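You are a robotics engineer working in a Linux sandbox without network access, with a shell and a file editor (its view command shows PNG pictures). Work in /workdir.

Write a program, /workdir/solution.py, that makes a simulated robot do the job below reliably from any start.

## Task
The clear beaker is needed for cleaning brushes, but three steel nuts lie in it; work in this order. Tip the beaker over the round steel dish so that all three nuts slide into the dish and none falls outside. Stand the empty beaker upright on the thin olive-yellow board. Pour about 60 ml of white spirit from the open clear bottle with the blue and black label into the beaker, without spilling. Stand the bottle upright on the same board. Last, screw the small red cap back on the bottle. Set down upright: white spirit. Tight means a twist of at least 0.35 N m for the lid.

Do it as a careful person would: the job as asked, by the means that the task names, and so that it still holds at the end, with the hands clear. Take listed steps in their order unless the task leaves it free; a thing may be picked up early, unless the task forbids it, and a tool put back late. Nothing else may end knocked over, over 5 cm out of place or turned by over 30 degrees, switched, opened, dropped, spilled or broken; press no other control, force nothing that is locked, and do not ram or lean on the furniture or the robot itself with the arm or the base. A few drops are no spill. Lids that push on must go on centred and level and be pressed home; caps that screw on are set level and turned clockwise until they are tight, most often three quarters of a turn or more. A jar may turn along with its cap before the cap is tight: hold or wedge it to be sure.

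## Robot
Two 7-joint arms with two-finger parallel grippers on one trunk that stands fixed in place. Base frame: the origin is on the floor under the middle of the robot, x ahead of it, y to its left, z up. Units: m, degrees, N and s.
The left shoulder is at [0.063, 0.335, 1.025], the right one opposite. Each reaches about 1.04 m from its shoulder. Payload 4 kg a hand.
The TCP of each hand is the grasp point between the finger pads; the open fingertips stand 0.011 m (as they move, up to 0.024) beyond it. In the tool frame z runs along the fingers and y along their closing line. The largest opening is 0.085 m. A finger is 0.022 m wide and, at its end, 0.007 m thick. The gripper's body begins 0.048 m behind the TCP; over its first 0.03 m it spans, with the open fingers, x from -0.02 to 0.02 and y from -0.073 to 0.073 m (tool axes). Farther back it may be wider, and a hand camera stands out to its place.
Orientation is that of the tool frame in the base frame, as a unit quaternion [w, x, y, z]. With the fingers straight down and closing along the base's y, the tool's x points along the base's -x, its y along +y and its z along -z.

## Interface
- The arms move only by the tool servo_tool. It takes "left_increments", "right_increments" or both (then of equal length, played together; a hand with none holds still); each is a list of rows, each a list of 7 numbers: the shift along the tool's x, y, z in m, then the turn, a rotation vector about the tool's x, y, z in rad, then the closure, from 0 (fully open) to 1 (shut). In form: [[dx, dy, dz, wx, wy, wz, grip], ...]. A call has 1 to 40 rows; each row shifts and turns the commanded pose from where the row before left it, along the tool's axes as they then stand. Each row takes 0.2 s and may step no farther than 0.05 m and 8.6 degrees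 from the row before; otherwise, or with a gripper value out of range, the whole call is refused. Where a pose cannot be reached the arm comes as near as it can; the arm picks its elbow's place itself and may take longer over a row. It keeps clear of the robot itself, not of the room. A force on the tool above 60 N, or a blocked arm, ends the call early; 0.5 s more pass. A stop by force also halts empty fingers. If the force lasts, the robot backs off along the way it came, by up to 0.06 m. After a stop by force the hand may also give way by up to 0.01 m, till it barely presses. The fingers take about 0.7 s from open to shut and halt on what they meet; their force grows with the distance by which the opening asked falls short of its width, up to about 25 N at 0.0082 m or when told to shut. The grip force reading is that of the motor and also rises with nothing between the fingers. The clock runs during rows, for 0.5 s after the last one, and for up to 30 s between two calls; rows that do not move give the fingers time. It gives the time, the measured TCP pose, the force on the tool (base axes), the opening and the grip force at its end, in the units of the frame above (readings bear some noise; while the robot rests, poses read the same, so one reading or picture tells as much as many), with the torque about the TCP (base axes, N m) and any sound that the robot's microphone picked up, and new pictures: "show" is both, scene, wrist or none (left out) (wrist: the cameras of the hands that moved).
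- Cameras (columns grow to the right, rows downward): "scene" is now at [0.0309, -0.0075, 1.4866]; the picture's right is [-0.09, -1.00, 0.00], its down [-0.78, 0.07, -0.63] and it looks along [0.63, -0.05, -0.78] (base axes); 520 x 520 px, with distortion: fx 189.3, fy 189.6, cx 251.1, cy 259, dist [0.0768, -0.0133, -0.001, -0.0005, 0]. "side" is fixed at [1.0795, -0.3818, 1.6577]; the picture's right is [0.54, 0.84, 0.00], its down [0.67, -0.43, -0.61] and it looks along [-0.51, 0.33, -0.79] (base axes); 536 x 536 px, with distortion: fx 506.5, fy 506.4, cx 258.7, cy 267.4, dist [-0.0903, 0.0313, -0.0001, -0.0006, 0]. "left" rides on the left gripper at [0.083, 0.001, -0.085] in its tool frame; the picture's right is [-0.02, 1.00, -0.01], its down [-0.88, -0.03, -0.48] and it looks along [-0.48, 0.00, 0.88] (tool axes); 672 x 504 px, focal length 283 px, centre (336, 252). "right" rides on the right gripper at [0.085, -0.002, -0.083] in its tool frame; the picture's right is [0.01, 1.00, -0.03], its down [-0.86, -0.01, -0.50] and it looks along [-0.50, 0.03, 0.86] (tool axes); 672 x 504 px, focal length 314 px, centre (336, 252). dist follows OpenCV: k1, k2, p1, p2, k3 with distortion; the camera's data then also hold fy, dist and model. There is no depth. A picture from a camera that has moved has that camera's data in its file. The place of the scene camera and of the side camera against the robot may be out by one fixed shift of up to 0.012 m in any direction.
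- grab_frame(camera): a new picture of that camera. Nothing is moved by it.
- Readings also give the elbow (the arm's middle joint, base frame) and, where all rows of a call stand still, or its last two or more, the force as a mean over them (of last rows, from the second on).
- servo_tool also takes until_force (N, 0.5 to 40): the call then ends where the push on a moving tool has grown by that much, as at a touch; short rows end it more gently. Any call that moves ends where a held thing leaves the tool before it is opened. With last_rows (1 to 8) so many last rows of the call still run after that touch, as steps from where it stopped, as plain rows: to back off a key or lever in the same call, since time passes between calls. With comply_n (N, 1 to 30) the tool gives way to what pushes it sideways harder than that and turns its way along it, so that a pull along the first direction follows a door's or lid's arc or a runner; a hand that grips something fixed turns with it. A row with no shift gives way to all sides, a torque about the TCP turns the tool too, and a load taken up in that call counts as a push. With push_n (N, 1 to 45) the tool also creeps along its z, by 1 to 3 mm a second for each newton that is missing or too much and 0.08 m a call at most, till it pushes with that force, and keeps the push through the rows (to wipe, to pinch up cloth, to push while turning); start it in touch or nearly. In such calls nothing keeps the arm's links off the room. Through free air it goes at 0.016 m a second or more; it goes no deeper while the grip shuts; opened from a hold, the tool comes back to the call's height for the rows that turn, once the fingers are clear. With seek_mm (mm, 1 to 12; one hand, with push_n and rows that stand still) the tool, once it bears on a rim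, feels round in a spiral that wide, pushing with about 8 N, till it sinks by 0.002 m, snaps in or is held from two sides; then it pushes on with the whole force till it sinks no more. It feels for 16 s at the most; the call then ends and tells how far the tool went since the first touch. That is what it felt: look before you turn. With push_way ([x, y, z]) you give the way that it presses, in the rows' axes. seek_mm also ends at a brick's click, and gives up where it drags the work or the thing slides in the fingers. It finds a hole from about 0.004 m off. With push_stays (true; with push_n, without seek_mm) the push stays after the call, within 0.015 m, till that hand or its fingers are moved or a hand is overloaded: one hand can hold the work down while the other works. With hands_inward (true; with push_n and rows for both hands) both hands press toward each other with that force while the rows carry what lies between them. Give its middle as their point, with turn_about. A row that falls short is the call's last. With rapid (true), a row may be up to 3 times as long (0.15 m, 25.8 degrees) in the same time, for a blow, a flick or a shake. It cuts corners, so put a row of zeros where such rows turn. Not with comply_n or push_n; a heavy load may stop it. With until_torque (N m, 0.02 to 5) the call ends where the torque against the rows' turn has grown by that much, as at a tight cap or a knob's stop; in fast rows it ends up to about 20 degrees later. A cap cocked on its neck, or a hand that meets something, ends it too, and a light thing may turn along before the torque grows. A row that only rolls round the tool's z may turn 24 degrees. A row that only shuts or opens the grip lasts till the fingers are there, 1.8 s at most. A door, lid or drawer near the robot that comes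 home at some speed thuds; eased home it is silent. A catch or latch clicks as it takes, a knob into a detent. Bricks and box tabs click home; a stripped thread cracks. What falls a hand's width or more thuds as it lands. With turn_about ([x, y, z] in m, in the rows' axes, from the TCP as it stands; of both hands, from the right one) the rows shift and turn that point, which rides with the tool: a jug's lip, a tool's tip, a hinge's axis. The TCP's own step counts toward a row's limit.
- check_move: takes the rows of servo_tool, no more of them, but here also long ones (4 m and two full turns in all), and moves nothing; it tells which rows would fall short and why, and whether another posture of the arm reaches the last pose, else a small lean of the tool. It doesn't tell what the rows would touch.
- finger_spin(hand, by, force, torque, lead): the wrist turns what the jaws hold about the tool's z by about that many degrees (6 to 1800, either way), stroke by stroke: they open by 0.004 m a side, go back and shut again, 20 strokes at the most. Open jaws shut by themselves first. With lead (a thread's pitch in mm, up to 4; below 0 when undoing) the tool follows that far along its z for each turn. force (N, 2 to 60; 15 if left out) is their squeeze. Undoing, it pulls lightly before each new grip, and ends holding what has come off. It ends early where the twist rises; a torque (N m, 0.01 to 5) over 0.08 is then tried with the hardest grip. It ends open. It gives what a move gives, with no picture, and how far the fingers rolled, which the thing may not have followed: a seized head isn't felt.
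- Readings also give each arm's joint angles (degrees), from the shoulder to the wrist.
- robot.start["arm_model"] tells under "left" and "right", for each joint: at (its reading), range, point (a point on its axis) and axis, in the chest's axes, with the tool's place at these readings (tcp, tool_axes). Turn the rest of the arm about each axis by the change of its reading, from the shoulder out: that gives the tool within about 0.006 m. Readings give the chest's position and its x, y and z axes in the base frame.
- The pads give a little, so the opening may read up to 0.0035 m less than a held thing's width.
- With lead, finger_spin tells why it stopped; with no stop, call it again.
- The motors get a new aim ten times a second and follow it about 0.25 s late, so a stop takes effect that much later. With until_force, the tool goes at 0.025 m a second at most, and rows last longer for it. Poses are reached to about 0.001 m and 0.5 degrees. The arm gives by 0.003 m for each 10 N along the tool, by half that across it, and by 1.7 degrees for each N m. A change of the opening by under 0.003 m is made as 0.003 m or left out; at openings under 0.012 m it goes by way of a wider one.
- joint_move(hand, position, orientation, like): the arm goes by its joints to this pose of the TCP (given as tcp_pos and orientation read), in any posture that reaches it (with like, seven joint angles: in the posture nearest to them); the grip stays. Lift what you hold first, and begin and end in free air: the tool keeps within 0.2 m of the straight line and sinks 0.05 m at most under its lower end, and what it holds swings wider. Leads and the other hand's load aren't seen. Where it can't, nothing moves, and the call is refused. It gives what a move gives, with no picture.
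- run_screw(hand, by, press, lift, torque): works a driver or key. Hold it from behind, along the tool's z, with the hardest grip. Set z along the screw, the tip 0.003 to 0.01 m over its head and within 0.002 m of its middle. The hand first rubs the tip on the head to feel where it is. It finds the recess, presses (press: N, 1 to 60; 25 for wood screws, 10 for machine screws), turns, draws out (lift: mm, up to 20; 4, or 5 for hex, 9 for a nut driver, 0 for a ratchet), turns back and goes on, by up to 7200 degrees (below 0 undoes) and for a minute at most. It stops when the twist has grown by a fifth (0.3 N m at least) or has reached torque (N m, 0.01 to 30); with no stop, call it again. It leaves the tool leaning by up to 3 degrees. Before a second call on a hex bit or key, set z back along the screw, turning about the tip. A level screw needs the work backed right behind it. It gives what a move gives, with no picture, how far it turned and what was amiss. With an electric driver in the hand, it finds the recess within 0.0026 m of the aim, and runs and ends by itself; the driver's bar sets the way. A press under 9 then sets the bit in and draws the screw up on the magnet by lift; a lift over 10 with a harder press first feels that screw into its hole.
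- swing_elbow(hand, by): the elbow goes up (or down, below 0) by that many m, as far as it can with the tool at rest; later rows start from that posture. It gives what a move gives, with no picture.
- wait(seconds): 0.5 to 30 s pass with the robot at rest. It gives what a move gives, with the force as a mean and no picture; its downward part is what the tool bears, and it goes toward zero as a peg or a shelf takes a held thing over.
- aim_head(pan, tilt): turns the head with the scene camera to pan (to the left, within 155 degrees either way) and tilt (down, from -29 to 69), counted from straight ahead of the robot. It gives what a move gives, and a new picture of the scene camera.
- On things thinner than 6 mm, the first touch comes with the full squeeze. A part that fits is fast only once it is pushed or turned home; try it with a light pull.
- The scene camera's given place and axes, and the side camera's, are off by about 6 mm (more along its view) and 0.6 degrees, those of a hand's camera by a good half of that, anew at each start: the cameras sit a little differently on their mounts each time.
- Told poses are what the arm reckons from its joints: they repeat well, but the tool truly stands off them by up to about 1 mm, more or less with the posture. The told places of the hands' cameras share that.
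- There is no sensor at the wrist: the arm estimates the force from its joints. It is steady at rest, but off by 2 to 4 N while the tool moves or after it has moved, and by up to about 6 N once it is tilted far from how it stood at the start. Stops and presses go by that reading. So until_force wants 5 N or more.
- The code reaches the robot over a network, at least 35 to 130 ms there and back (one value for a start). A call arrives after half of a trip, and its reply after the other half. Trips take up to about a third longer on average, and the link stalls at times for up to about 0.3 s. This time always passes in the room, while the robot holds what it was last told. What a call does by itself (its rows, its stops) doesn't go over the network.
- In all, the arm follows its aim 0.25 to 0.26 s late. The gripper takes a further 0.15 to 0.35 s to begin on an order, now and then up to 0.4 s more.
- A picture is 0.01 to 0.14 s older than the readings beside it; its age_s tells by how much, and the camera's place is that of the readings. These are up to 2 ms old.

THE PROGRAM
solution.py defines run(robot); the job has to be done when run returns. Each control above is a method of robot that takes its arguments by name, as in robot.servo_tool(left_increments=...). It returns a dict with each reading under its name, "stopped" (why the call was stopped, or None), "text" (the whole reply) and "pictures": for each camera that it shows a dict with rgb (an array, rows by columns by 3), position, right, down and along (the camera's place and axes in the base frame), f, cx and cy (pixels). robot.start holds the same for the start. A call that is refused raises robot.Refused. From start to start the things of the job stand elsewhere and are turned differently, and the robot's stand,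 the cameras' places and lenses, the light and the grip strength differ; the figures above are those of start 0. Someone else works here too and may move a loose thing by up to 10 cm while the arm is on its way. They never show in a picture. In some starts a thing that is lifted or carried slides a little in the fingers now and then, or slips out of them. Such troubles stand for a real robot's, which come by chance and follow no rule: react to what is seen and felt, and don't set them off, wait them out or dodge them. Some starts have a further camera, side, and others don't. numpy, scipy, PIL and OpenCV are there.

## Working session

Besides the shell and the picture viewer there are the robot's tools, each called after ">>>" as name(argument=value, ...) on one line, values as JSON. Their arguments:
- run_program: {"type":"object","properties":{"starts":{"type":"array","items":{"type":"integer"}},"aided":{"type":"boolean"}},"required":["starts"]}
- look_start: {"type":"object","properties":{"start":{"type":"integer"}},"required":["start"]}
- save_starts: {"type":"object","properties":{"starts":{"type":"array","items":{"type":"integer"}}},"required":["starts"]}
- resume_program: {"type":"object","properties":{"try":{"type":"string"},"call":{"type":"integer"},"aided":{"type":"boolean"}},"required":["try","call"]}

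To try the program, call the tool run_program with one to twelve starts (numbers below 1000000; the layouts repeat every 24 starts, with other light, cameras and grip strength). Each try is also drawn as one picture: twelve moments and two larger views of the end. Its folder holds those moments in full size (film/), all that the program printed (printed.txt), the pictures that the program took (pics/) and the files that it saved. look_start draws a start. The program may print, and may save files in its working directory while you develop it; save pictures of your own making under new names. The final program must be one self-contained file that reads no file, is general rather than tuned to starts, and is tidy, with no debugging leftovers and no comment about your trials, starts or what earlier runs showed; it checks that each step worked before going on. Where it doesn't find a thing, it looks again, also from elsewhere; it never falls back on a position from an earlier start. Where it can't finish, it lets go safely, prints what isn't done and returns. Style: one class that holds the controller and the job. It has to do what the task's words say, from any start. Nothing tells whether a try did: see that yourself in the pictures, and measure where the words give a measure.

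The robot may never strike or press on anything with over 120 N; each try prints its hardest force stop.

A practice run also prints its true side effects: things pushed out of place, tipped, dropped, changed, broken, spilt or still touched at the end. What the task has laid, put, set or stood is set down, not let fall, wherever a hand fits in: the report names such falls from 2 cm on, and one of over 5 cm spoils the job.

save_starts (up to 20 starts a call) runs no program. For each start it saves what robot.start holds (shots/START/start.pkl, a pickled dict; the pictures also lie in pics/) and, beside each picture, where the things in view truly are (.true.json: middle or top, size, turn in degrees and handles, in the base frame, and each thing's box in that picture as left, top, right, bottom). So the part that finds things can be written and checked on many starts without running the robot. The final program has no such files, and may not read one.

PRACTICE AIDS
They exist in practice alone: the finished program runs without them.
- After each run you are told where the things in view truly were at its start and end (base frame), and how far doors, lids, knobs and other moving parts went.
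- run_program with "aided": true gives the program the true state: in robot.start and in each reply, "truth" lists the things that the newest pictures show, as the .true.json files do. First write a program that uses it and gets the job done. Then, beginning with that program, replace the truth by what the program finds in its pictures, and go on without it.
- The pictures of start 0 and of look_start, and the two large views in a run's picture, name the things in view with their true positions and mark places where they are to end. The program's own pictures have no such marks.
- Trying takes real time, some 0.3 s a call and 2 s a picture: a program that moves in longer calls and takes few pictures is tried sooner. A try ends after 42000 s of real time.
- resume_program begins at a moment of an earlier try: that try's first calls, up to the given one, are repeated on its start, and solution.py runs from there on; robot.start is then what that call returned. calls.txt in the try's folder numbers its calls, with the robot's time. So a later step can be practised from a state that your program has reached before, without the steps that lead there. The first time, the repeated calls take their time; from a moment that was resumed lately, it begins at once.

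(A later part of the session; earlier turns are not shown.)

```bash
cd /workdir && ls . dev src runs && cat src/a_head.py
```

```text
.:
dev
pics
runs
shots
solution.py
src
start0

dev:
e1.py
e2.py
e3.py
e4.py
e5.py
e6.py
e7.py
geo.py
lib.py
m1.py
mont.py
summ.py
summ2.py
t_kin.py

runs:
003_start2
004_start2
005_start2
006_start2
007_start2
008_start2
009_start17
009_start2
010_start2
011_start17

src:
a_head.py
c_ctrl.py
"""Empty a beaker into a dish, fill it with 60 ml of white spirit and cap the bottle.

The left hand handles the beaker, watches the pour and steadies the bottle; the right hand
pours and screws the cap on. All places come from the two hand cameras. Lengths are in metres,
angles in degrees. A pose is a 4 x 4 matrix in the base frame; a thing's own frame lies in the
middle of its foot, with z along its axis.
"""
from itertools import product
from types import SimpleNamespace

import cv2
import numpy as np
from scipy.ndimage import gaussian_filter1d
from scipy.optimize import least_squares
from scipy.spatial.transform import Rotation, Slerp

HANDS = ("left", "right")
OTHER = {"left": "right", "right": "left"}
UP = np.array([0.0, 0.0, 1.0])

RADIUS = {"beaker": 0.0355, "dish": 0.074, "bottle": 0.038, "cap": 0.0175}
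HEIGHT = {"beaker": 0.095, "dish": 0.042, "bottle": 0.243, "cap": 0.022}
BOARD_THICKNESS = 0.004
MOUTH_RADIUS = 0.0125

JAW_SPAN = 0.085
STAND_OFF = 0.07

# Spheres (x, y, z, radius) round the wrist, knuckles, fingers and cameras, in the tool frame.
HAND_SPHERES = np.array(
    [[0, 0, z, 0.044] for z in (-0.11, -0.15, -0.19, -0.23, -0.27)]
    + [[0, 0, -0.31, 0.055], [0.088, 0, -0.093, 0.025], [-0.048, 0, -0.095, 0.026]]
    + [[x, side * y, z, r] for side in (-1, 1) for x, y, z, r in (
        (0, 0.053, -0.068, 0.023), (0, 0.055, -0.04, 0.021), (0, 0.047, -0.018, 0.012),
        (0, 0.045, 0.002, 0.011), (0.065, 0.028, -0.15, 0.022))])
# The same for the things that are carried, in their own frames.
LOAD_SPHERES = {
    name: np.array([[(r - 0.004) * np.cos(a), (r - 0.004) * np.sin(a), z, 0.004]
                    for z, r in rings for a in np.arange(12) * np.pi / 6])
    for name, rings in {
        "beaker": [(z, 0.037) for z in (0.004, 0.026, 0.048, 0.07, 0.091)],
        "bottle": [(0.004, 0.038), (0.05, 0.038), (0.1, 0.038), (0.155, 0.038), (0.18, 0.029),
                   (0.2, 0.02), (0.222, 0.0175), (0.239, 0.014)],
        "cap": [(0.004, 0.0175)]}.items()}


def unit(vector):
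    return vector / np.linalg.norm(vector, axis=-1, keepdims=True)


def heading(angle):
    """Level unit vector(s) at this azimuth."""
    angle = np.radians(angle)
    return np.stack([np.cos(angle), np.sin(angle), np.zeros_like(angle)], axis=-1)


def azimuth(vector):
    return np.degrees(np.arctan2(vector[..., 1], vector[..., 0]))


def turn(axis, angle):
    return Rotation.from_rotvec(np.asarray(axis) * angle, degrees=True).as_matrix()


def frame(position, rotation=np.eye(3)):
    pose = np.eye(4)
    pose[:3, :3], pose[:3, 3] = rotation, position
    return pose


def shifted(pose, shift):
    return frame(shift) @ pose


def turned(pose, point, axis, angle):
    """The pose after a turn about an axis through a point."""
    return frame(point, turn(axis, angle)) @ frame(-point) @ pose


def aim(yaw, pitch):
    """Tool orientation with the camera on top, pointing to yaw and down by pitch."""
    level = np.array([[0.0, 0.0, 1.0], [0.0, -1.0, 0.0], [1.0, 0.0, 0.0]])
    return turn(UP, yaw) @ turn([0, 1, 0], pitch) @ level


def backed(pose, distance, rise=0.0):
    """The pose drawn back level from where the fingers point, and raised."""
    return shifted(pose, rise * UP - distance * heading(azimuth(pose[:3, 1]) + 90))


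def carried(pose, points):
    """Points given in the frame(s) of a pose, in the base frame."""
    return points @ np.swapaxes(pose[..., :3, :3], -1, -2) + pose[..., None, :3, 3]


def gap(first, second):
    """Distance and angle between two poses."""
    cosine = (np.sum(first[:3, :3] * second[:3, :3]) - 1) / 2
    return (np.linalg.norm(first[:3, 3] - second[:3, 3]),
            np.degrees(np.arccos(np.clip(cosine, -1, 1))))


def mileage(way, step, swing):
    """Steps of at most this length and angle that it takes to get to each pose of a way."""
    legs = [max(np.max(np.divide(gap(a, b), (step, swing))), 1e-6) for a, b in zip(way, way[1:])]
    return np.concatenate([[0.0], np.cumsum(legs)])


def between(way, marks, at):
    """Poses interpolated along a way whose own poses lie at the given marks."""
    way, at = np.asarray(way), np.clip(at, marks[0], marks[-1])
    poses = np.tile(np.eye(4), (len(at), 1, 1))
    poses[:, :3, :3] = Slerp(marks, Rotation.from_matrix(way[:, :3, :3]))(at).as_matrix()
    for axis in range(3):
        poses[:, axis, 3] = np.interp(at, marks, way[:, axis, 3])
    return poses


def dense(way):
    marks = mileage(way, 0.015, 8)
    return between(way, marks, np.linspace(0, marks[-1], int(marks[-1]) + 2))
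```

```bash
cd /workdir && cat src/c_ctrl.py
```

```text
class Job:
    """The arms' controller, the perception and the steps of the job.

    A thing that isn't found raises LookupError, a move or grip that fails RuntimeError.
    """

    def __init__(self, robot):
        self.robot = robot
        self.now = robot.start
        model = robot.start["arm_model"]
        joints = np.array(model["left"]["point"] + [model["left"]["tcp"]])
        self.links = np.linalg.norm(np.diff(joints[1::2], axis=0), axis=1)
        chest = np.array(robot.start["chest position"])
        self.shoulder = {hand: chest + model[hand]["point"][1] for hand in HANDS}
        self.sense = {hand: -np.sign(model[hand]["axis"][0][2]) for hand in HANDS}
        self.goal = {hand: self.pose(hand) for hand in HANDS}
        self.opening = dict.fromkeys(HANDS, JAW_SPAN)
        self.load = dict.fromkeys(HANDS)
        self.mount_error = {hand: np.zeros(6) for hand in HANDS}
        self.bench = None
        self.back = None
        self.board = None
        self.at = {}

    # ---------------------------------------------------------------- controller

    def pose(self, hand):
        w, x, y, z = self.now[f"{hand}_orientation"]
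        return frame(self.now[f"{hand}_tcp_pos"], Rotation.from_quat([x, y, z, w]).as_matrix())

    def rows(self, hand, poses):
        """Rows of servo_tool that lead from the commanded pose through these poses."""
        poses = np.concatenate([[self.goal[hand]], poses])
        steps = np.linalg.inv(poses[:-1]) @ poses[1:]
        closure = np.full(len(steps), np.clip(1 - self.opening[hand] / JAW_SPAN, 0, 1))
        turns = Rotation.from_matrix(steps[:, :3, :3]).as_rotvec()
        return np.column_stack([steps[:, :3, 3], turns, closure]).tolist()

    def servo(self, hand, poses, **options):
        """One call with a row for each pose. Tells whether it ran to its end."""
        options[f"{hand}_increments"] = self.rows(hand, poses)
        self.now = self.robot.servo_tool(**options)
        short = any("out of reach" in key for key in self.now)
        self.goal[hand] = self.pose(hand) if short or self.now["stopped"] else poses[-1]
        if short and gap(self.goal[hand], poses[-1])[0] > 0.008:
            raise RuntimeError(f"the {hand} arm cannot reach far enough")
        return not self.now["stopped"]

    def move(self, hand, way, step=0.025, swing=6.0):
        """Follow a way through free air, starting and stopping gently."""
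        way = [self.goal[hand], *way]
        marks = mileage(way, step, swing)
        ends = np.linspace(0, marks[-1], int(marks[-1] // 38) + 2)
        for begin, end in zip(ends, ends[1:]):
            count = int(np.ceil(end - begin)) + 2
            rank = np.arange(1, count + 1)
            progress = np.cumsum(np.minimum(3, np.minimum(rank, rank[::-1])))
            at = begin + (end - begin) * progress / progress[-1]
            if not self.servo(hand, between(way, marks, at)):
                raise RuntimeError(self.now["stopped"])

    def settle(self, hand, pose):
        """Go the last few millimetres to a pose and take out the remaining error."""
        self.move(hand, [pose], step=0.012)
        distance, angle = gap(self.pose(hand), pose)
        if distance > 0.0012 or angle > 0.8:
            self.goal[hand] = self.pose(hand)
            self.move(hand, [pose], step=0.012)

    def swing_to(self, hand, pose):
        """Go to a pose by the joints, which also unwinds the arm."""
        x, y, z, w = Rotation.from_matrix(pose[:3, :3]).as_quat().tolist()
        try:
            self.now = self.robot.joint_move(
                hand=hand, position=pose[:3, 3].tolist(), orientation=[w, x, y, z],
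                like=self.posture(hand, pose[None])[0][0].tolist())
        except self.robot.Refused:
            self.move(hand, [pose])
        self.goal[hand] = self.pose(hand) if self.now["stopped"] else pose
        if self.now["stopped"]:
            raise RuntimeError(self.now["stopped"])

    def lower(self, hand, depth, force=6.0):
        """Go down until something bears the hand or its load. Tells whether something did."""
        drops = np.arange(0.002, depth + 0.001, 0.002)
        poses = [shifted(self.goal[hand], -drop * UP) for drop in drops]
        return not self.servo(hand, poses, until_force=force)

    def jaws(self, hand, opening):
        """Ask for an opening; gives the opening and the grip force that result."""
        self.opening[hand] = opening
        self.servo(hand, [self.goal[hand]] * 3)
        return self.now[f"{hand}_grip_width"], self.now[f"{hand}_grip_force"]

    def squeeze(self, hand, force):
        """Close on the thin-walled bottle in small steps, to about this grip force."""
        size = 2 * RADIUS["bottle"]
        width, felt = self.jaws(hand, min(self.opening[hand], size - 0.0075))
        while felt < force - 2.5 and width > size - 0.0095:
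            more = np.clip((force - felt) / 2000, 0.0031, 0.005)
            width, felt = self.jaws(hand, self.opening[hand] - more)
        if felt < 6:
            raise RuntimeError("the bottle is not between the fingers")

    def pinch(self, hand, name, opening):
        width, felt = self.jaws(hand, opening)
        if abs(width - 2 * RADIUS[name]) > 0.005 or felt < 6:
            raise RuntimeError(f"the {name} is not between the fingers")

    # ---------------------------------------------------------------- planning

    def posture(self, hand, poses):
        """Elbow-up joint angles for these poses, and the wrist's distance from the shoulder."""
        upper, fore, tool = self.links
        wrist = poses[:, :3, 3] - tool * poses[:, :3, 2] - self.shoulder[hand]
        reach = np.linalg.norm(wrist, axis=1)
        bend = np.arccos(np.clip((reach**2 - upper**2 - fore**2) / (2 * upper * fore), -1, 1))
        lean = (np.arccos(wrist[:, 2] / reach)
                - np.arctan2(fore * np.sin(bend), upper + fore * np.cos(bend)))
        pan = np.radians(azimuth(wrist))
        forearm = Rotation.from_euler("ZYZ", np.c_[pan, lean + bend, np.full(len(pan), np.pi)])
        rest = forearm.inv().as_matrix() @ poses[:, :3, :3]
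        side = np.where(rest[:, 0, 2] < 0, -1, 1)
        roll = np.arctan2(side * rest[:, 1, 2], side * rest[:, 0, 2])
        flex = -side * np.arccos(np.clip(rest[:, 2, 2], -1, 1))
        spin = np.arctan2(side * rest[:, 2, 1], -side * rest[:, 2, 0])
        sense = self.sense[hand]
        joints = np.c_[-sense * pan, lean, 0 * pan, bend, sense * roll, flex, sense * spin]
        return np.degrees(joints), reach

    def forward(self, hand, joints):
        """Tool poses for rows of joint angles, good to about two centimetres."""
        sense = self.sense[hand]
        joints = joints * [-sense, 1, sense, 1, sense, 1, sense]
        rotation, position = Rotation.identity(), self.shoulder[hand]
        for index, length in enumerate(self.links):
            rotation *= Rotation.from_euler("ZY", joints[:, 2 * index:2 * index + 2], degrees=True)
            position = position + rotation.apply(length * UP)
        rotation *= Rotation.from_euler("Z", joints[:, 6:] + 180, degrees=True)
        return np.array([frame(*pair) for pair in zip(position, rotation.as_matrix())])

    def body(self, hand, load):
        """Spheres round a hand and its load, in the tool frame."""
        spheres = HAND_SPHERES.copy()
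        if load is None:
            return spheres
        own = LOAD_SPHERES[load.name]
        return np.vstack([spheres, np.c_[carried(load.seat, own[:, :3]), own[:, 3]]])

    def crowding(self, hand, poses, load=None, ignore=()):
        """How far the hand and its load come too near to things, at the worst of these poses."""
        spheres = self.body(hand, load)
        points, radii = carried(poses, spheres[:, :3]), spheres[:, 3]
        height = points[..., 2] - radii - self.bench
        normal, limit = self.back
        lacks = [0.016 - height[:, :len(HAND_SPHERES)].min(), 0.005 - height.min(),
                 0.02 - (limit - points @ normal - radii).min()]
        for name, foot in self.at.items():
            if name not in ignore:
                out = np.linalg.norm(points[..., :2] - foot[:2], axis=-1) - RADIUS[name]
                over = points[..., 2] - foot[2] - HEIGHT[name]
                distance = (np.hypot(np.maximum(out, 0), np.maximum(over, 0))
                            + np.minimum(np.maximum(out, over), 0))
                lacks.append(0.02 - (distance - radii).min())
        others = self.body(OTHER[hand], self.load[OTHER[hand]])
        centres = carried(self.goal[OTHER[hand]], others[:, :3])
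        apart = np.linalg.norm(points[:, :, None] - centres, axis=-1)
        lacks.append(0.03 - (apart - radii[:, None] - others[:, 3]).min())
        return np.sum((np.maximum(lacks, 0) / 0.01) ** 2)

    def strain(self, hand, poses):
        """How near the arm comes to its joints' ends or to a straight wrist at these poses."""
        joints, reach = self.posture(hand, poses)
        flex = np.abs(joints[:, 5])
        lacks = [(0.29 - reach.min()) / 0.015, (reach.max() - 0.69) / 0.015,
                 (flex.max() - 103) / 5, (22 - flex.min()) / 20]
        return np.sum(np.maximum(lacks, 0) ** 2)

    def cost(self, hand, way, load=None, ignore=()):
        poses = np.asarray(way)
        return self.strain(hand, poses) + self.crowding(hand, poses, load, ignore)

    def bearing(self, hand, point):
        return azimuth(point - self.shoulder[hand])

    def travel(self, hand, pose):
        """Go to a pose by the joints, rising first and coming down last as far as is needed."""
        start, load = self.goal[hand], self.load[hand]
        now = np.array(self.now[f"{hand}_joint angles"])

        def price(rises):
            first, last = shifted(start, rises[0] * UP), shifted(pose, rises[1] * UP)
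            arc = self.forward(hand, np.linspace(now, self.posture(hand, last[None])[0][0], 16))
            arc[:, :3, 3] += np.linspace((first - arc[0])[:3, 3], (last - arc[-1])[:3, 3], 16)
            ends = np.concatenate([dense([start, first]), dense([last, pose])])
            return (self.strain(hand, ends) + 2 * self.crowding(hand, arc, load)
                    + self.crowding(hand, ends, load) + 2 * sum(rises))

        before, after = min(product((0, 0.05, 0.12, 0.2, 0.3), repeat=2), key=price)
        if before:
            self.move(hand, [shifted(start, before * UP)])
        self.swing_to(hand, shifted(pose, after * UP))
        if after:
            self.move(hand, [pose])

    def route(self, hand, start, end):
        """The best way and its cost for carrying the hand's load upright between two poses."""
        outward = heading(self.bearing(hand, (start + end)[:3, 3] / 2))
        share = np.linspace(0, 1, 13)
        plans = []
        for rise, bulge in product((0, 0.02, 0.05, 0.11), (0, 0.04, -0.04, 0.09, -0.09, -0.14)):
            middle = between([start, end], [0, 1], share)
            middle[:, :3, 3] += bulge * np.sin(np.pi * share)[:, None] * outward
            if rise:
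                floor = min(start[2, 3], end[2, 3]) + rise
                middle[:, 2, 3] = np.maximum(middle[:, 2, 3], floor)
            way = [start, *middle, end]
            price = self.cost(hand, dense(way), self.load[hand]) + 6 * rise + 2 * abs(bulge)
            plans.append((price, way))
        return min(plans, key=lambda plan: plan[0])

    def side_grasp(self, hand, name, foot, styles):
        """The best grasp from the side on a thing, among these (height, pitch) styles."""
        plans = []
        for (rank, (height, pitch)), skew in product(enumerate(styles), range(-60, 61, 10)):
            grasp = frame(foot + height * UP, aim(self.bearing(hand, foot) + skew, pitch))
            way = [grasp, backed(grasp, STAND_OFF / 2), backed(grasp, STAND_OFF),
                   self.overlook(grasp)]
            price = self.cost(hand, way, ignore=[name]) + (skew / 60) ** 2 + 0.3 * rank
            plans.append((price, grasp))
        return min(plans, key=lambda plan: plan[0])[1]

    @staticmethod
    def overlook(grasp):
        """A pose behind and above a side grasp, from which the camera sees the whole thing."""
        pose = backed(grasp, STAND_OFF + 0.03, 0.11)
        return turned(pose, pose[:3, 3], pose[:3, 1], -12)

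    def tilted(self, hand, lip, rim, tilt, side, facing):
        """Tool pose that holds the load tilted, with the lowest point of its rim at lip.

        The load leans to the azimuth side, counted from where the fingers point while it is
        upright; its mouth ends up facing the azimuth facing.
        """
        load = self.load[hand]
        own = azimuth(np.linalg.inv(load.seat)[:3, 2]) + side
        rotation = turn(UP, facing) @ turn([0, 1, 0], tilt) @ turn(UP, -own)
        edge = HEIGHT[load.name] * UP + rim * heading(own)
        return frame(lip, rotation) @ frame(-edge) @ np.linalg.inv(load.seat)

    def reachable(self, hand, way):
        """Ask the robot whether the arm can follow a way from where it is."""
        way = [self.goal[hand], *way]
        marks = mileage(way, 0.03, 10)
        rows = self.rows(hand, between(way, marks, np.linspace(0, marks[-1], 41)[1:]))
        reply = self.robot.check_move(**{f"{hand}_increments": rows})
        return not any("would fall short" in key for key in reply)
```

```bash
cd /workdir && cat dev/lib.py dev/geo.py dev/m1.py dev/mont.py dev/summ.py; for i in 3 4 5 6 7; do echo "#### e$i"; cat dev/e$i.py; done
```

```text
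import pickle, os, time
import numpy as np, cv2
from scipy.spatial.transform import Rotation as Rot
np.set_printoptions(precision=4,suppress=True,linewidth=160)
UP=np.array([0,0,1.])
def rv(v): return Rot.from_rotvec(v).as_matrix()
def lg(R): return Rot.from_matrix(R).as_rotvec()
def unit(v): v=np.asarray(v,float);return v/np.linalg.norm(v)
def aim(yaw,pitch,roll=0):
    y,p=np.radians([yaw,pitch])
    z=np.array([np.cos(y)*np.cos(p),np.sin(y)*np.cos(p),-np.sin(p)])
    x=np.array([np.cos(y)*np.sin(p),np.sin(y)*np.sin(p),np.cos(p)])
    return np.c_[x,np.cross(z,x),z]@rv([0,0,np.radians(roll)])
class Arm:
    def __init__(s,m,chest):
        s.q0=np.radians(m['at']);s.lim=np.radians(m['range']);s.pt=np.array(m['point'])+chest
        s.ax=np.array([unit(a) for a in m['axis']]);s.tcp=np.array(m['tcp'])+chest
        s.R=Rot.from_matrix(np.array(m['tool_axes']).T).as_matrix()
    def fk(s,q):
        R=np.eye(3);t=np.zeros(3);P=[];A=[]
        for i in range(7):
            P.append(R@s.pt[i]+t);A.append(R@s.ax[i])
            Q=cv2.Rodrigues(s.ax[i]*(q[i]-s.q0[i]))[0]
            t=t+R@(s.pt[i]-Q@s.pt[i]);R=R@Q
        return R@s.tcp+t,R@s.R,np.array(P),np.array(A)
    def ik(s,p,R,q,n=60,rest=True):
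        q=np.array(q,float)
        for it in range(n):
            p1,R1,P,A=s.fk(q)
            e=np.r_[p-p1,0.3*cv2.Rodrigues(R@R1.T)[0].ravel()]
            J=np.r_[np.cross(A,p1-P).T,0.3*A.T]
            Ji=J.T@np.linalg.inv(J@J.T+1e-4*np.eye(6))
            g=np.zeros(7)
            if rest and it<n-10: g[2]=-0.2*q[2]
            dq=Ji@e+g-Ji@(J@g)
            dq*=min(1,0.3/np.abs(dq).max())
            q=np.clip(q+dq,s.lim[:,0]+.03,s.lim[:,1]-.03)
            if np.abs(dq).max()<1e-3: break
        return q,np.linalg.norm(e)
class Bot:
    def __init__(s,robot):
        s.r=robot;s.now=robot.start;s.log=[];s.n=0
        s.grip={h:(0. if s.now[h+'_grip_width']>0.083 else 1. if s.now[h+'_grip_force']>25 else 1-(s.now[h+'_grip_width']-s.now[h+'_grip_force']*.0002)/.085) for h in('left','right')}
        if 'arm_model' in s.now:
            s.arm={h:Arm(s.now['arm_model'][h],np.array(s.now['chest position'])) for h in('left','right')}
        s.T={}
        s.take(robot.start,'start')
    def take(s,r,tag=''):
        if 'left_tcp_pos' in r: s.now=r
        for t in (r.get('truth') or []):
            s.T[t['name']]=t
        if r.get('pictures'):
            pickle.dump(dict(r),open('p%03d_%s.pkl'%(s.n,tag),'wb'));s.n+=1
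        if r.get('stopped'): print('STOPPED',tag,r['stopped'])
        return r
    def pose(s,h):
        w,x,y,z=s.now[h+'_orientation']
        return np.array(s.now[h+'_tcp_pos']),Rot.from_quat([x,y,z,w]).as_matrix()
    def q(s,h): return np.radians(s.now[h+'_joint angles'])
    def say(s,h,tag=''):
        n=s.now
        print(tag,'t=%.1f'%n['clock'],h,n[h+'_tcp_pos'],'F',n[h+'_ft_force'],'T',n[h+'_wrist_torque'],'w',n[h+'_grip_width'],n[h+'_grip_force'],'q',n[h+'_joint angles'],{k:v for k,v in n.items() if not k.startswith(('left_','right_','left joints','right joints','stopped','chest','head','text','pict','truth','clock','arm_')) and v is not None})
    def jm(s,h,p,R,seed=None):
        p=np.array(p,float)
        if seed is None:
            d=p-R[:,2]*.31-s.arm[h].pt[1]
            az=np.arctan2(d[1],d[0])*s.arm[h].ax[0][2]
            seed=np.r_[az,.3,0,1.7,0,.1,0]
        q,e=s.arm[h].ik(p,R,seed)
        x,y,z,w=Rot.from_matrix(R).as_quat()
        print('jm',h,np.degrees(q).round(),e)
        return s.take(s.r.joint_move(hand=h,position=p.tolist(),orientation=[w,x,y,z],like=np.degrees(q).tolist()))
    def rows(s,h,way,step=.03,turn=7,grip=None):
        if grip is not None: s.grip[h]=grip
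        p,R=s.pose(h);out=[]
        for p1,R1 in way:
            p1=np.array(p1,float);w=lg(R.T@R1)
            n=max(1,int(np.ceil(max(np.linalg.norm(p1-p)/step,np.degrees(np.linalg.norm(w))/turn))))
            for k in range(n):
                out.append([*((R@rv(w*k/n)).T@(p1-p)/n),*(w/n),s.grip[h]])
            p,R=p1,R1
        return [[float(x) for x in r] for r in out]
    def go(s,h,way,step=.03,turn=7,grip=None,tag='',show=None,**kw):
        rows=s.rows(h,way,step,turn,grip)
        while rows:
            a,rows=rows[:40],rows[40:]
            k=dict(kw)
            if show and not rows: k['show']=show
            r=s.take(s.r.servo_tool(**{h+'_increments':a},**k),tag)
            if r['stopped']: break
        p,R=s.pose(h)
        s.say(h,tag+' err %s %.2f'%((p-way[-1][0]).round(4),np.degrees(np.linalg.norm(lg(R.T@way[-1][1])))))
        return r
    def jaw(s,h,g,n=1,tag='jaw',**kw):
        s.grip[h]=g
        r=s.take(s.r.servo_tool(**{h+'_increments':[[0,0,0,0,0,0,g]]*n},**kw),tag);s.say(h,tag);return r
    def snap(s,c,tag=''):
        return s.take(s.r.grab_frame(camera=c),tag+'_'+c)
def hd(a): a=np.radians(a);return np.array([np.cos(a),np.sin(a),0])
def az(v): return np.degrees(np.arctan2(v[1],v[0]))
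def tipped(lip,heading,pitch,psi,th,below,r):
    u=hd(psi);Q=rv(np.cross(UP,u)*np.radians(th));R=Q@aim(0,pitch)
    Z=rv(UP*np.radians(heading-az(R[:,2])))
    return np.array(lip)-Z@Q@(UP*below+u*r),Z@R
import numpy as np,cv2,pickle
def proj(p,X):
    X=np.asarray(X,float)
    R=np.array([p['right'],p['down'],p['along']])
    c=(X-np.array(p['position']))@R.T
    z=np.where(c[...,2]>1e-3,c[...,2],np.nan)
    x=c[...,0]/z;y=c[...,1]/z
    if 'dist' in p:
        k1,k2,p1,p2,k3=p['dist'];r2=x*x+y*y;k=1+k1*r2+k2*r2**2+k3*r2**3
        x,y=x*k+2*p1*x*y+p2*(r2+2*x*x),y*k+p1*(r2+2*y*y)+2*p2*x*y
    return np.stack([p['f']*x+p['cx'],p.get('fy',p['f'])*y+p['cy']],-1)
def ray(p,uv):
    uv=np.asarray(uv,float).reshape(-1,1,2)
    K=np.array([[p['f'],0,p['cx']],[0,p.get('fy',p['f']),p['cy']],[0,0,1]])
    n=cv2.undistortPoints(uv,K,np.array(p.get('dist',np.zeros(5)),float)).reshape(-1,2)
    R=np.array([p['right'],p['down'],p['along']])
    d=np.c_[n,np.ones(len(n))]@R
    return d/np.linalg.norm(d,axis=1)[:,None]
def onz(p,uv,z):
    d=ray(p,uv);o=np.array(p['position'])
    return o+d*((z-o[2])/d[:,2])[:,None]
def tri(obs):
    A=np.zeros((3,3));b=np.zeros(3)
    for p,uv in obs:
        d=ray(p,uv)[0];M=np.eye(3)-np.outer(d,d);A+=M;b+=M@np.array(p['position'])
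    return np.linalg.solve(A,b)
def ortho(p,z,x0=0.35,x1=1.15,y0=-0.75,y1=0.85,res=0.002):
    xs=np.arange(x1,x0,-res);ys=np.arange(y1,y0,-res)
    X=np.stack(np.broadcast_arrays(xs[:,None],ys[None,:],z),-1)
    uv=np.nan_to_num(proj(p,X),nan=-1).astype(np.float32)
    return cv2.remap(p['rgb'],uv[...,0],uv[...,1],cv2.INTER_LINEAR)
def start(s): return pickle.load(open(f'/workdir/shots/{s}/start.pkl','rb'))
from geo import *
from mont import mont
def L(f,c): return pickle.load(open('/workdir/runs/'+f,'rb'))['pictures'][c]
def circ(c,r,n=200): a=np.linspace(0,2*np.pi,n);return np.array(c)+r*np.c_[np.cos(a),np.sin(a),0*a]
def plane(p,c,w,h0,h1,res):
    d=np.array(c)-p['position'];d[2]=0;d/=np.linalg.norm(d);s=np.array([d[1],-d[0],0])
    xs=np.arange(-w,w,res);zs=np.arange(h1,h0,-res)
    X=np.array(c)+xs[None,:,None]*s+zs[:,None,None]*np.array([0,0,1.])
    uv=proj(p,X).astype(np.float32);return cv2.remap(p['rgb'],uv[...,0],uv[...,1],cv2.INTER_CUBIC)[...,::-1].copy()
def unroll(p,c,r,h0,h1,res,a0=-80,a1=80):
    d=p['position']-np.array(c);a=np.arctan2(d[1],d[0])+np.arange(np.radians(a0),np.radians(a1),res/r);zs=np.arange(h1,h0,-res)
    X=np.array(c)+r*np.c_[np.cos(a),np.sin(a),0*a][None]+zs[:,None,None]*np.array([0,0,1.])
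    uv=proj(p,X).astype(np.float32);return cv2.remap(p['rgb'],uv[...,0],uv[...,1],cv2.INTER_CUBIC)[...,::-1].copy()
def ticks(im,h1,res,g=1.6):
    im=np.clip(im*g,0,255).astype(np.uint8)
    for z in np.arange(0,h1,.01):
        y=int((h1-z)/res);cv2.line(im,(0,y),(25,y),(0,255,0),1);cv2.putText(im,'%d'%round(z*1000),(27,y+4),0,.4,(0,255,0));cv2.line(im,(im.shape[1]//2-4,y),(im.shape[1]//2+4,y),(0,255,0),1)
    return im
if __name__=='__main__':
    import glob
    p=pickle.load(open(sorted(glob.glob('/workdir/runs/007_start2/p*p90*'))[0],'rb'))['pictures']['left'];c=[.667,-.087,.757]
    A=[ticks(i,.11,.0002) for i in (plane(p,c,.05,-.01,.11,.0002),unroll(p,c,.0335,-.01,.11,.0002),unroll(p,c,.0335,-.01,.11,.0002,100,260))]
    q=L('003_start2/p005_pre.pkl','left');c=[.665,.081,.753]
    A+=[ticks(i,.11,.0002) for i in (unroll(q,c,.0335,-.01,.11,.0002),unroll(q,c,.0335,-.01,.11,.0002,100,260))]
    q=start(5)['pictures']['side']
    A+=[ticks(plane(q,[.799,-.333,.751],.1,-.02,.28,.0005),.28,.0005)]
    mont(A,'/tmp/a.png',3)
import sys,cv2,numpy as np
def mont(files,out,cols=3,w=None):
    ims=[cv2.imread(f) if isinstance(f,str) else f for f in files]
    ims=[i for i in ims if i is not None]
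    if w: ims=[cv2.resize(i,(w,int(i.shape[0]*w/i.shape[1])),interpolation=cv2.INTER_AREA if w<i.shape[1] else cv2.INTER_CUBIC) for i in ims]
    H=max(i.shape[0] for i in ims);W=max(i.shape[1] for i in ims)
    rows=(len(ims)+cols-1)//cols
    M=np.zeros((rows*H,cols*W,3),np.uint8)
    for k,i in enumerate(ims):
        M[k//cols*H:k//cols*H+i.shape[0],k%cols*W:k%cols*W+i.shape[1]]=i
    cv2.imwrite(out,M)
if __name__=='__main__':
    mont(sys.argv[4:],sys.argv[1],int(sys.argv[2]),int(sys.argv[3]) or None)
import pickle,json,glob,sys,os
import numpy as np
def truth(s):
    T={}
    for f in glob.glob(f'/workdir/shots/{s}/pics/*.true.json'):
        for t in json.load(open(f))['things']: T[t['name']]=t
    return T
if __name__=='__main__':
  for s in sorted(int(x) for x in os.listdir('shots')):
    d=pickle.load(open(f'shots/{s}/start.pkl','rb'))
    print('==',s,list(d['pictures']),d['left_tcp_pos'],d['right_tcp_pos'],d['head pan, tilt'],d['chest position'],[ (c,p['f'],p['rgb'].shape[:2], 'dist' in p) for c,p in d['pictures'].items()])
    print('   ',d['left_joint angles'],d['right_joint angles'],d['left_orientation'],d['right_orientation'])
    for n,t in sorted(truth(s).items()):
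        print('   ',n,t['centre'],t.get('size'),t.get('yaw'),t.get('tilt'),t.get('foot_top_z'))
#### e3
def run(robot):
    b=Bot(robot);T=b.T
    print('arm_model' in robot.start)
    for w in [.080,.0768,.0736,.0704,.0672,.064,.0608,.0576,.054,.05]:
        r=b.take(robot.servo_tool(right_increments=[[0,0,0,0,0,0,1-w/.085]]*5))
        print(w,r['right_grip_width'],r['right_grip_force'],r.get('heard'),r['right_ft_force'])
#### e4
def run(robot):
    b=Bot(robot);T=b.T;SR=np.array([.06,-.335,0]);SL=np.array([.06,.335,0])
    pb=np.array([.667,-.087,.757])
    b.jaw('right',1-.065/.085,5)
    p,R=b.pose('right')
    b.go('right',[(p+[0,0,.03],R)],step=.01,tag='blift',show='wrist');print(T['white spirit bottle'])
    yaw=az(pb-SL);f=hd(yaw)
    b.go('left',[(pb-.10*f+[0,0,.075],aim(yaw,5))],tag='view',show='wrist')
    h=az(pb-.14*hd(100)-SR)
    P=lambda th,z,s:tipped(pb+[0,0,z]-s*hd(h+90),h,10,70,th,.143,.012)
    way=[P(*a) for a in [(0,.275,.12),(30,.25,.05),(50,.195,.02),(60,.165,.012),(70,.135,.01)]]
    b.go('right',way,step=.02,turn=4,tag='p70',show='wrist');b.snap('left','p70')
    print(T['white spirit bottle'],T['lab beaker'])
    for th in range(72,92,2):
        b.go('right',[P(th,max(.115,.135-(th-70)*.002),.01)],turn=.5,tag='p%d'%th);b.snap('left','p%d'%th)
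    print(T['white spirit bottle'],T['lab beaker'])
#### e5
def run(robot):
    b=Bot(robot);T=b.T;SR=np.array([.06,-.335,0]);SL=np.array([.06,.335,0])
    pb=np.array([.667,-.087,.757])
    h=az(pb-.14*hd(100)-SR)
    P=lambda th,z,s:tipped(pb+[0,0,z]-s*hd(h+90),h,10,70,th,.143,.012)
    t0=time.time()
    b.go('right',[P(85,.108,.015)],turn=.5,tag='p85')
    for i in range(12):
        b.take(robot.wait(seconds=1.5));b.snap('left','h%d'%i);print(b.now['clock'],b.now['right_ft_force'],b.now['right_wrist_torque'],b.now.get('heard'),round(time.time()-t0))
    b.go('right',[P(75,.125,.015)],turn=2,tag='p75');b.snap('left','back')
    b.take(robot.wait(seconds=2));b.snap('left','rest')
    print(round(time.time()-t0))
#### e6
def run(robot):
    t0=time.time();print('wall',t0)
    b=Bot(robot);T=b.T
    SL=np.array([.06,.335,0]);SR=np.array([.06,-.335,0])
    b.jm('left',[.48,.30,1.10],aim(-10,50));b.jm('right',[.48,-.25,1.10],aim(10,50))
    for i in range(8):
        b.snap('right')
        if 'lid' in T: break
    z0=T['lab beaker']['foot_top_z'][0]
    bd=T['painted hardboard offcut'];c=np.array(bd['centre']);c[2]=z0+.004;a=hd(bd['yaw']+90)
    if a@(c-SR)<0:a=-a
    pt=c-.06*a
    bt=np.array(T['white spirit bottle']['centre']);yaw=az(bt-SR);f=hd(yaw);R=aim(yaw,15);g=np.r_[bt[:2],z0+.10]
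    b.go('right',[(g-.10*f+[0,0,.1],aim(yaw,35)),(g-.08*f,R)],tag='bpre',show='wrist')
    b.go('right',[(g,R)],step=.015,tag='bat')
    b.jaw('right',1-.065/.085,5)
    y2=az(pt-SR)+(30 if np.linalg.norm((pt-SR)[:2])<.66 else 0);R2=aim(y2,15)
    b.go('right',[(g+[0,0,.035],R),(pt+[0,0,.13],R2),(pt+[0,0,.106],R2)],step=.015,tag='carry')
    b.go('right',[(pt+[0,0,.092],R2)],step=.002,tag='down',until_force=8)
    b.jaw('right',0)
    p,_=b.pose('right')
    b.go('right',[(p-.07*hd(y2),R2),(p-.08*hd(y2)+[0,0,.12],aim(y2,35))],step=.015,tag='away',show='wrist')
    pt[:2]=T['white spirit bottle']['centre'][:2]
    cp=np.array(T['lid']['centre']);pitch=90 if np.linalg.norm((pt-SR)[:2])<.64 else 52
    Rc=aim(az(cp-SR),pitch);cp[2]=z0+(.026 if pitch==90 else .027)
    b.go('right',[(cp+[0,0,.2],Rc),(cp+[0,0,.06],Rc)],tag='cpre',show='wrist')
    yl=az(pt-SL)+15;Rl=aim(yl,12);g=pt+[0,0,.085]
    b.go('left',[(g-.08*hd(yl)+[0,0,.13],aim(yl,25)),(g-.08*hd(yl),Rl)],tag='lpre',show='wrist')
    b.go('left',[(g,Rl)],step=.015,tag='lat')
    b.jaw('left',1-.065/.085,5)
    cp[:2]=T['lid']['centre'][:2]
    b.go('right',[(cp+[0,0,.04],Rc),(cp,Rc)],step=.012,tag='cat',grip=.35,show='wrist')
    b.jaw('right',1,show='wrist')
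    Rn=aim(az(pt-SR)+40,pitch)
    top=pt+[0,0,.243+cp[2]-z0]
    b.go('right',[(cp+[0,0,.29],Rc),(top+[0,0,.04],Rn)],tag='over',show='both')
    print(T['lid'],T['white spirit bottle'],time.time()-t0)
#### e7
def run(robot):
    b=Bot(robot);T=b.T;b.grip['right']=1.;b.say=lambda *a:None
    def rep(tag):
        n=b.now;L=[t for t in n.get('truth',[]) if t['name']=='lid'];B=T.get('white spirit bottle',{})
        print(tag,n['right_tcp_pos'],n['right_ft_force'],'Tz',n['right_wrist_torque'][2],'L',n['left_wrist_torque'][2],n['right_grip_width'],n.get('heard',''),[(l['centre'],l['yaw'],l['tilt']) for l in L],B.get('yaw'))
    p,R=b.pose('right')
    b.go('right',[(p-[0,0,.032],R)],step=.01);rep('near')
    b.go('right',[(p-[0,0,.07],R)],step=.002,until_force=7,show='wrist');rep('on')
    for stroke in range(8):
        stop=False
        for k in range(2):
            p,R=b.pose('right')
            r=b.go('right',[(p-[0,0,.0003],rv(-UP*np.radians(40))@R)],turn=6,until_torque=.8);rep('turn%d'%stroke)
            if r['stopped']: stop=True;break
        if stop: break
        b.jaw('right',.45,show='wrist');rep('open')
        p,R=b.pose('right')
        b.go('right',[(p,rv(UP*np.radians(80))@R)],turn=8)
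        b.jaw('right',1);rep('shut')
    b.take(robot.wait(seconds=1));rep('rest')
    b.jaw('right',.45,show='both');rep('open')
```

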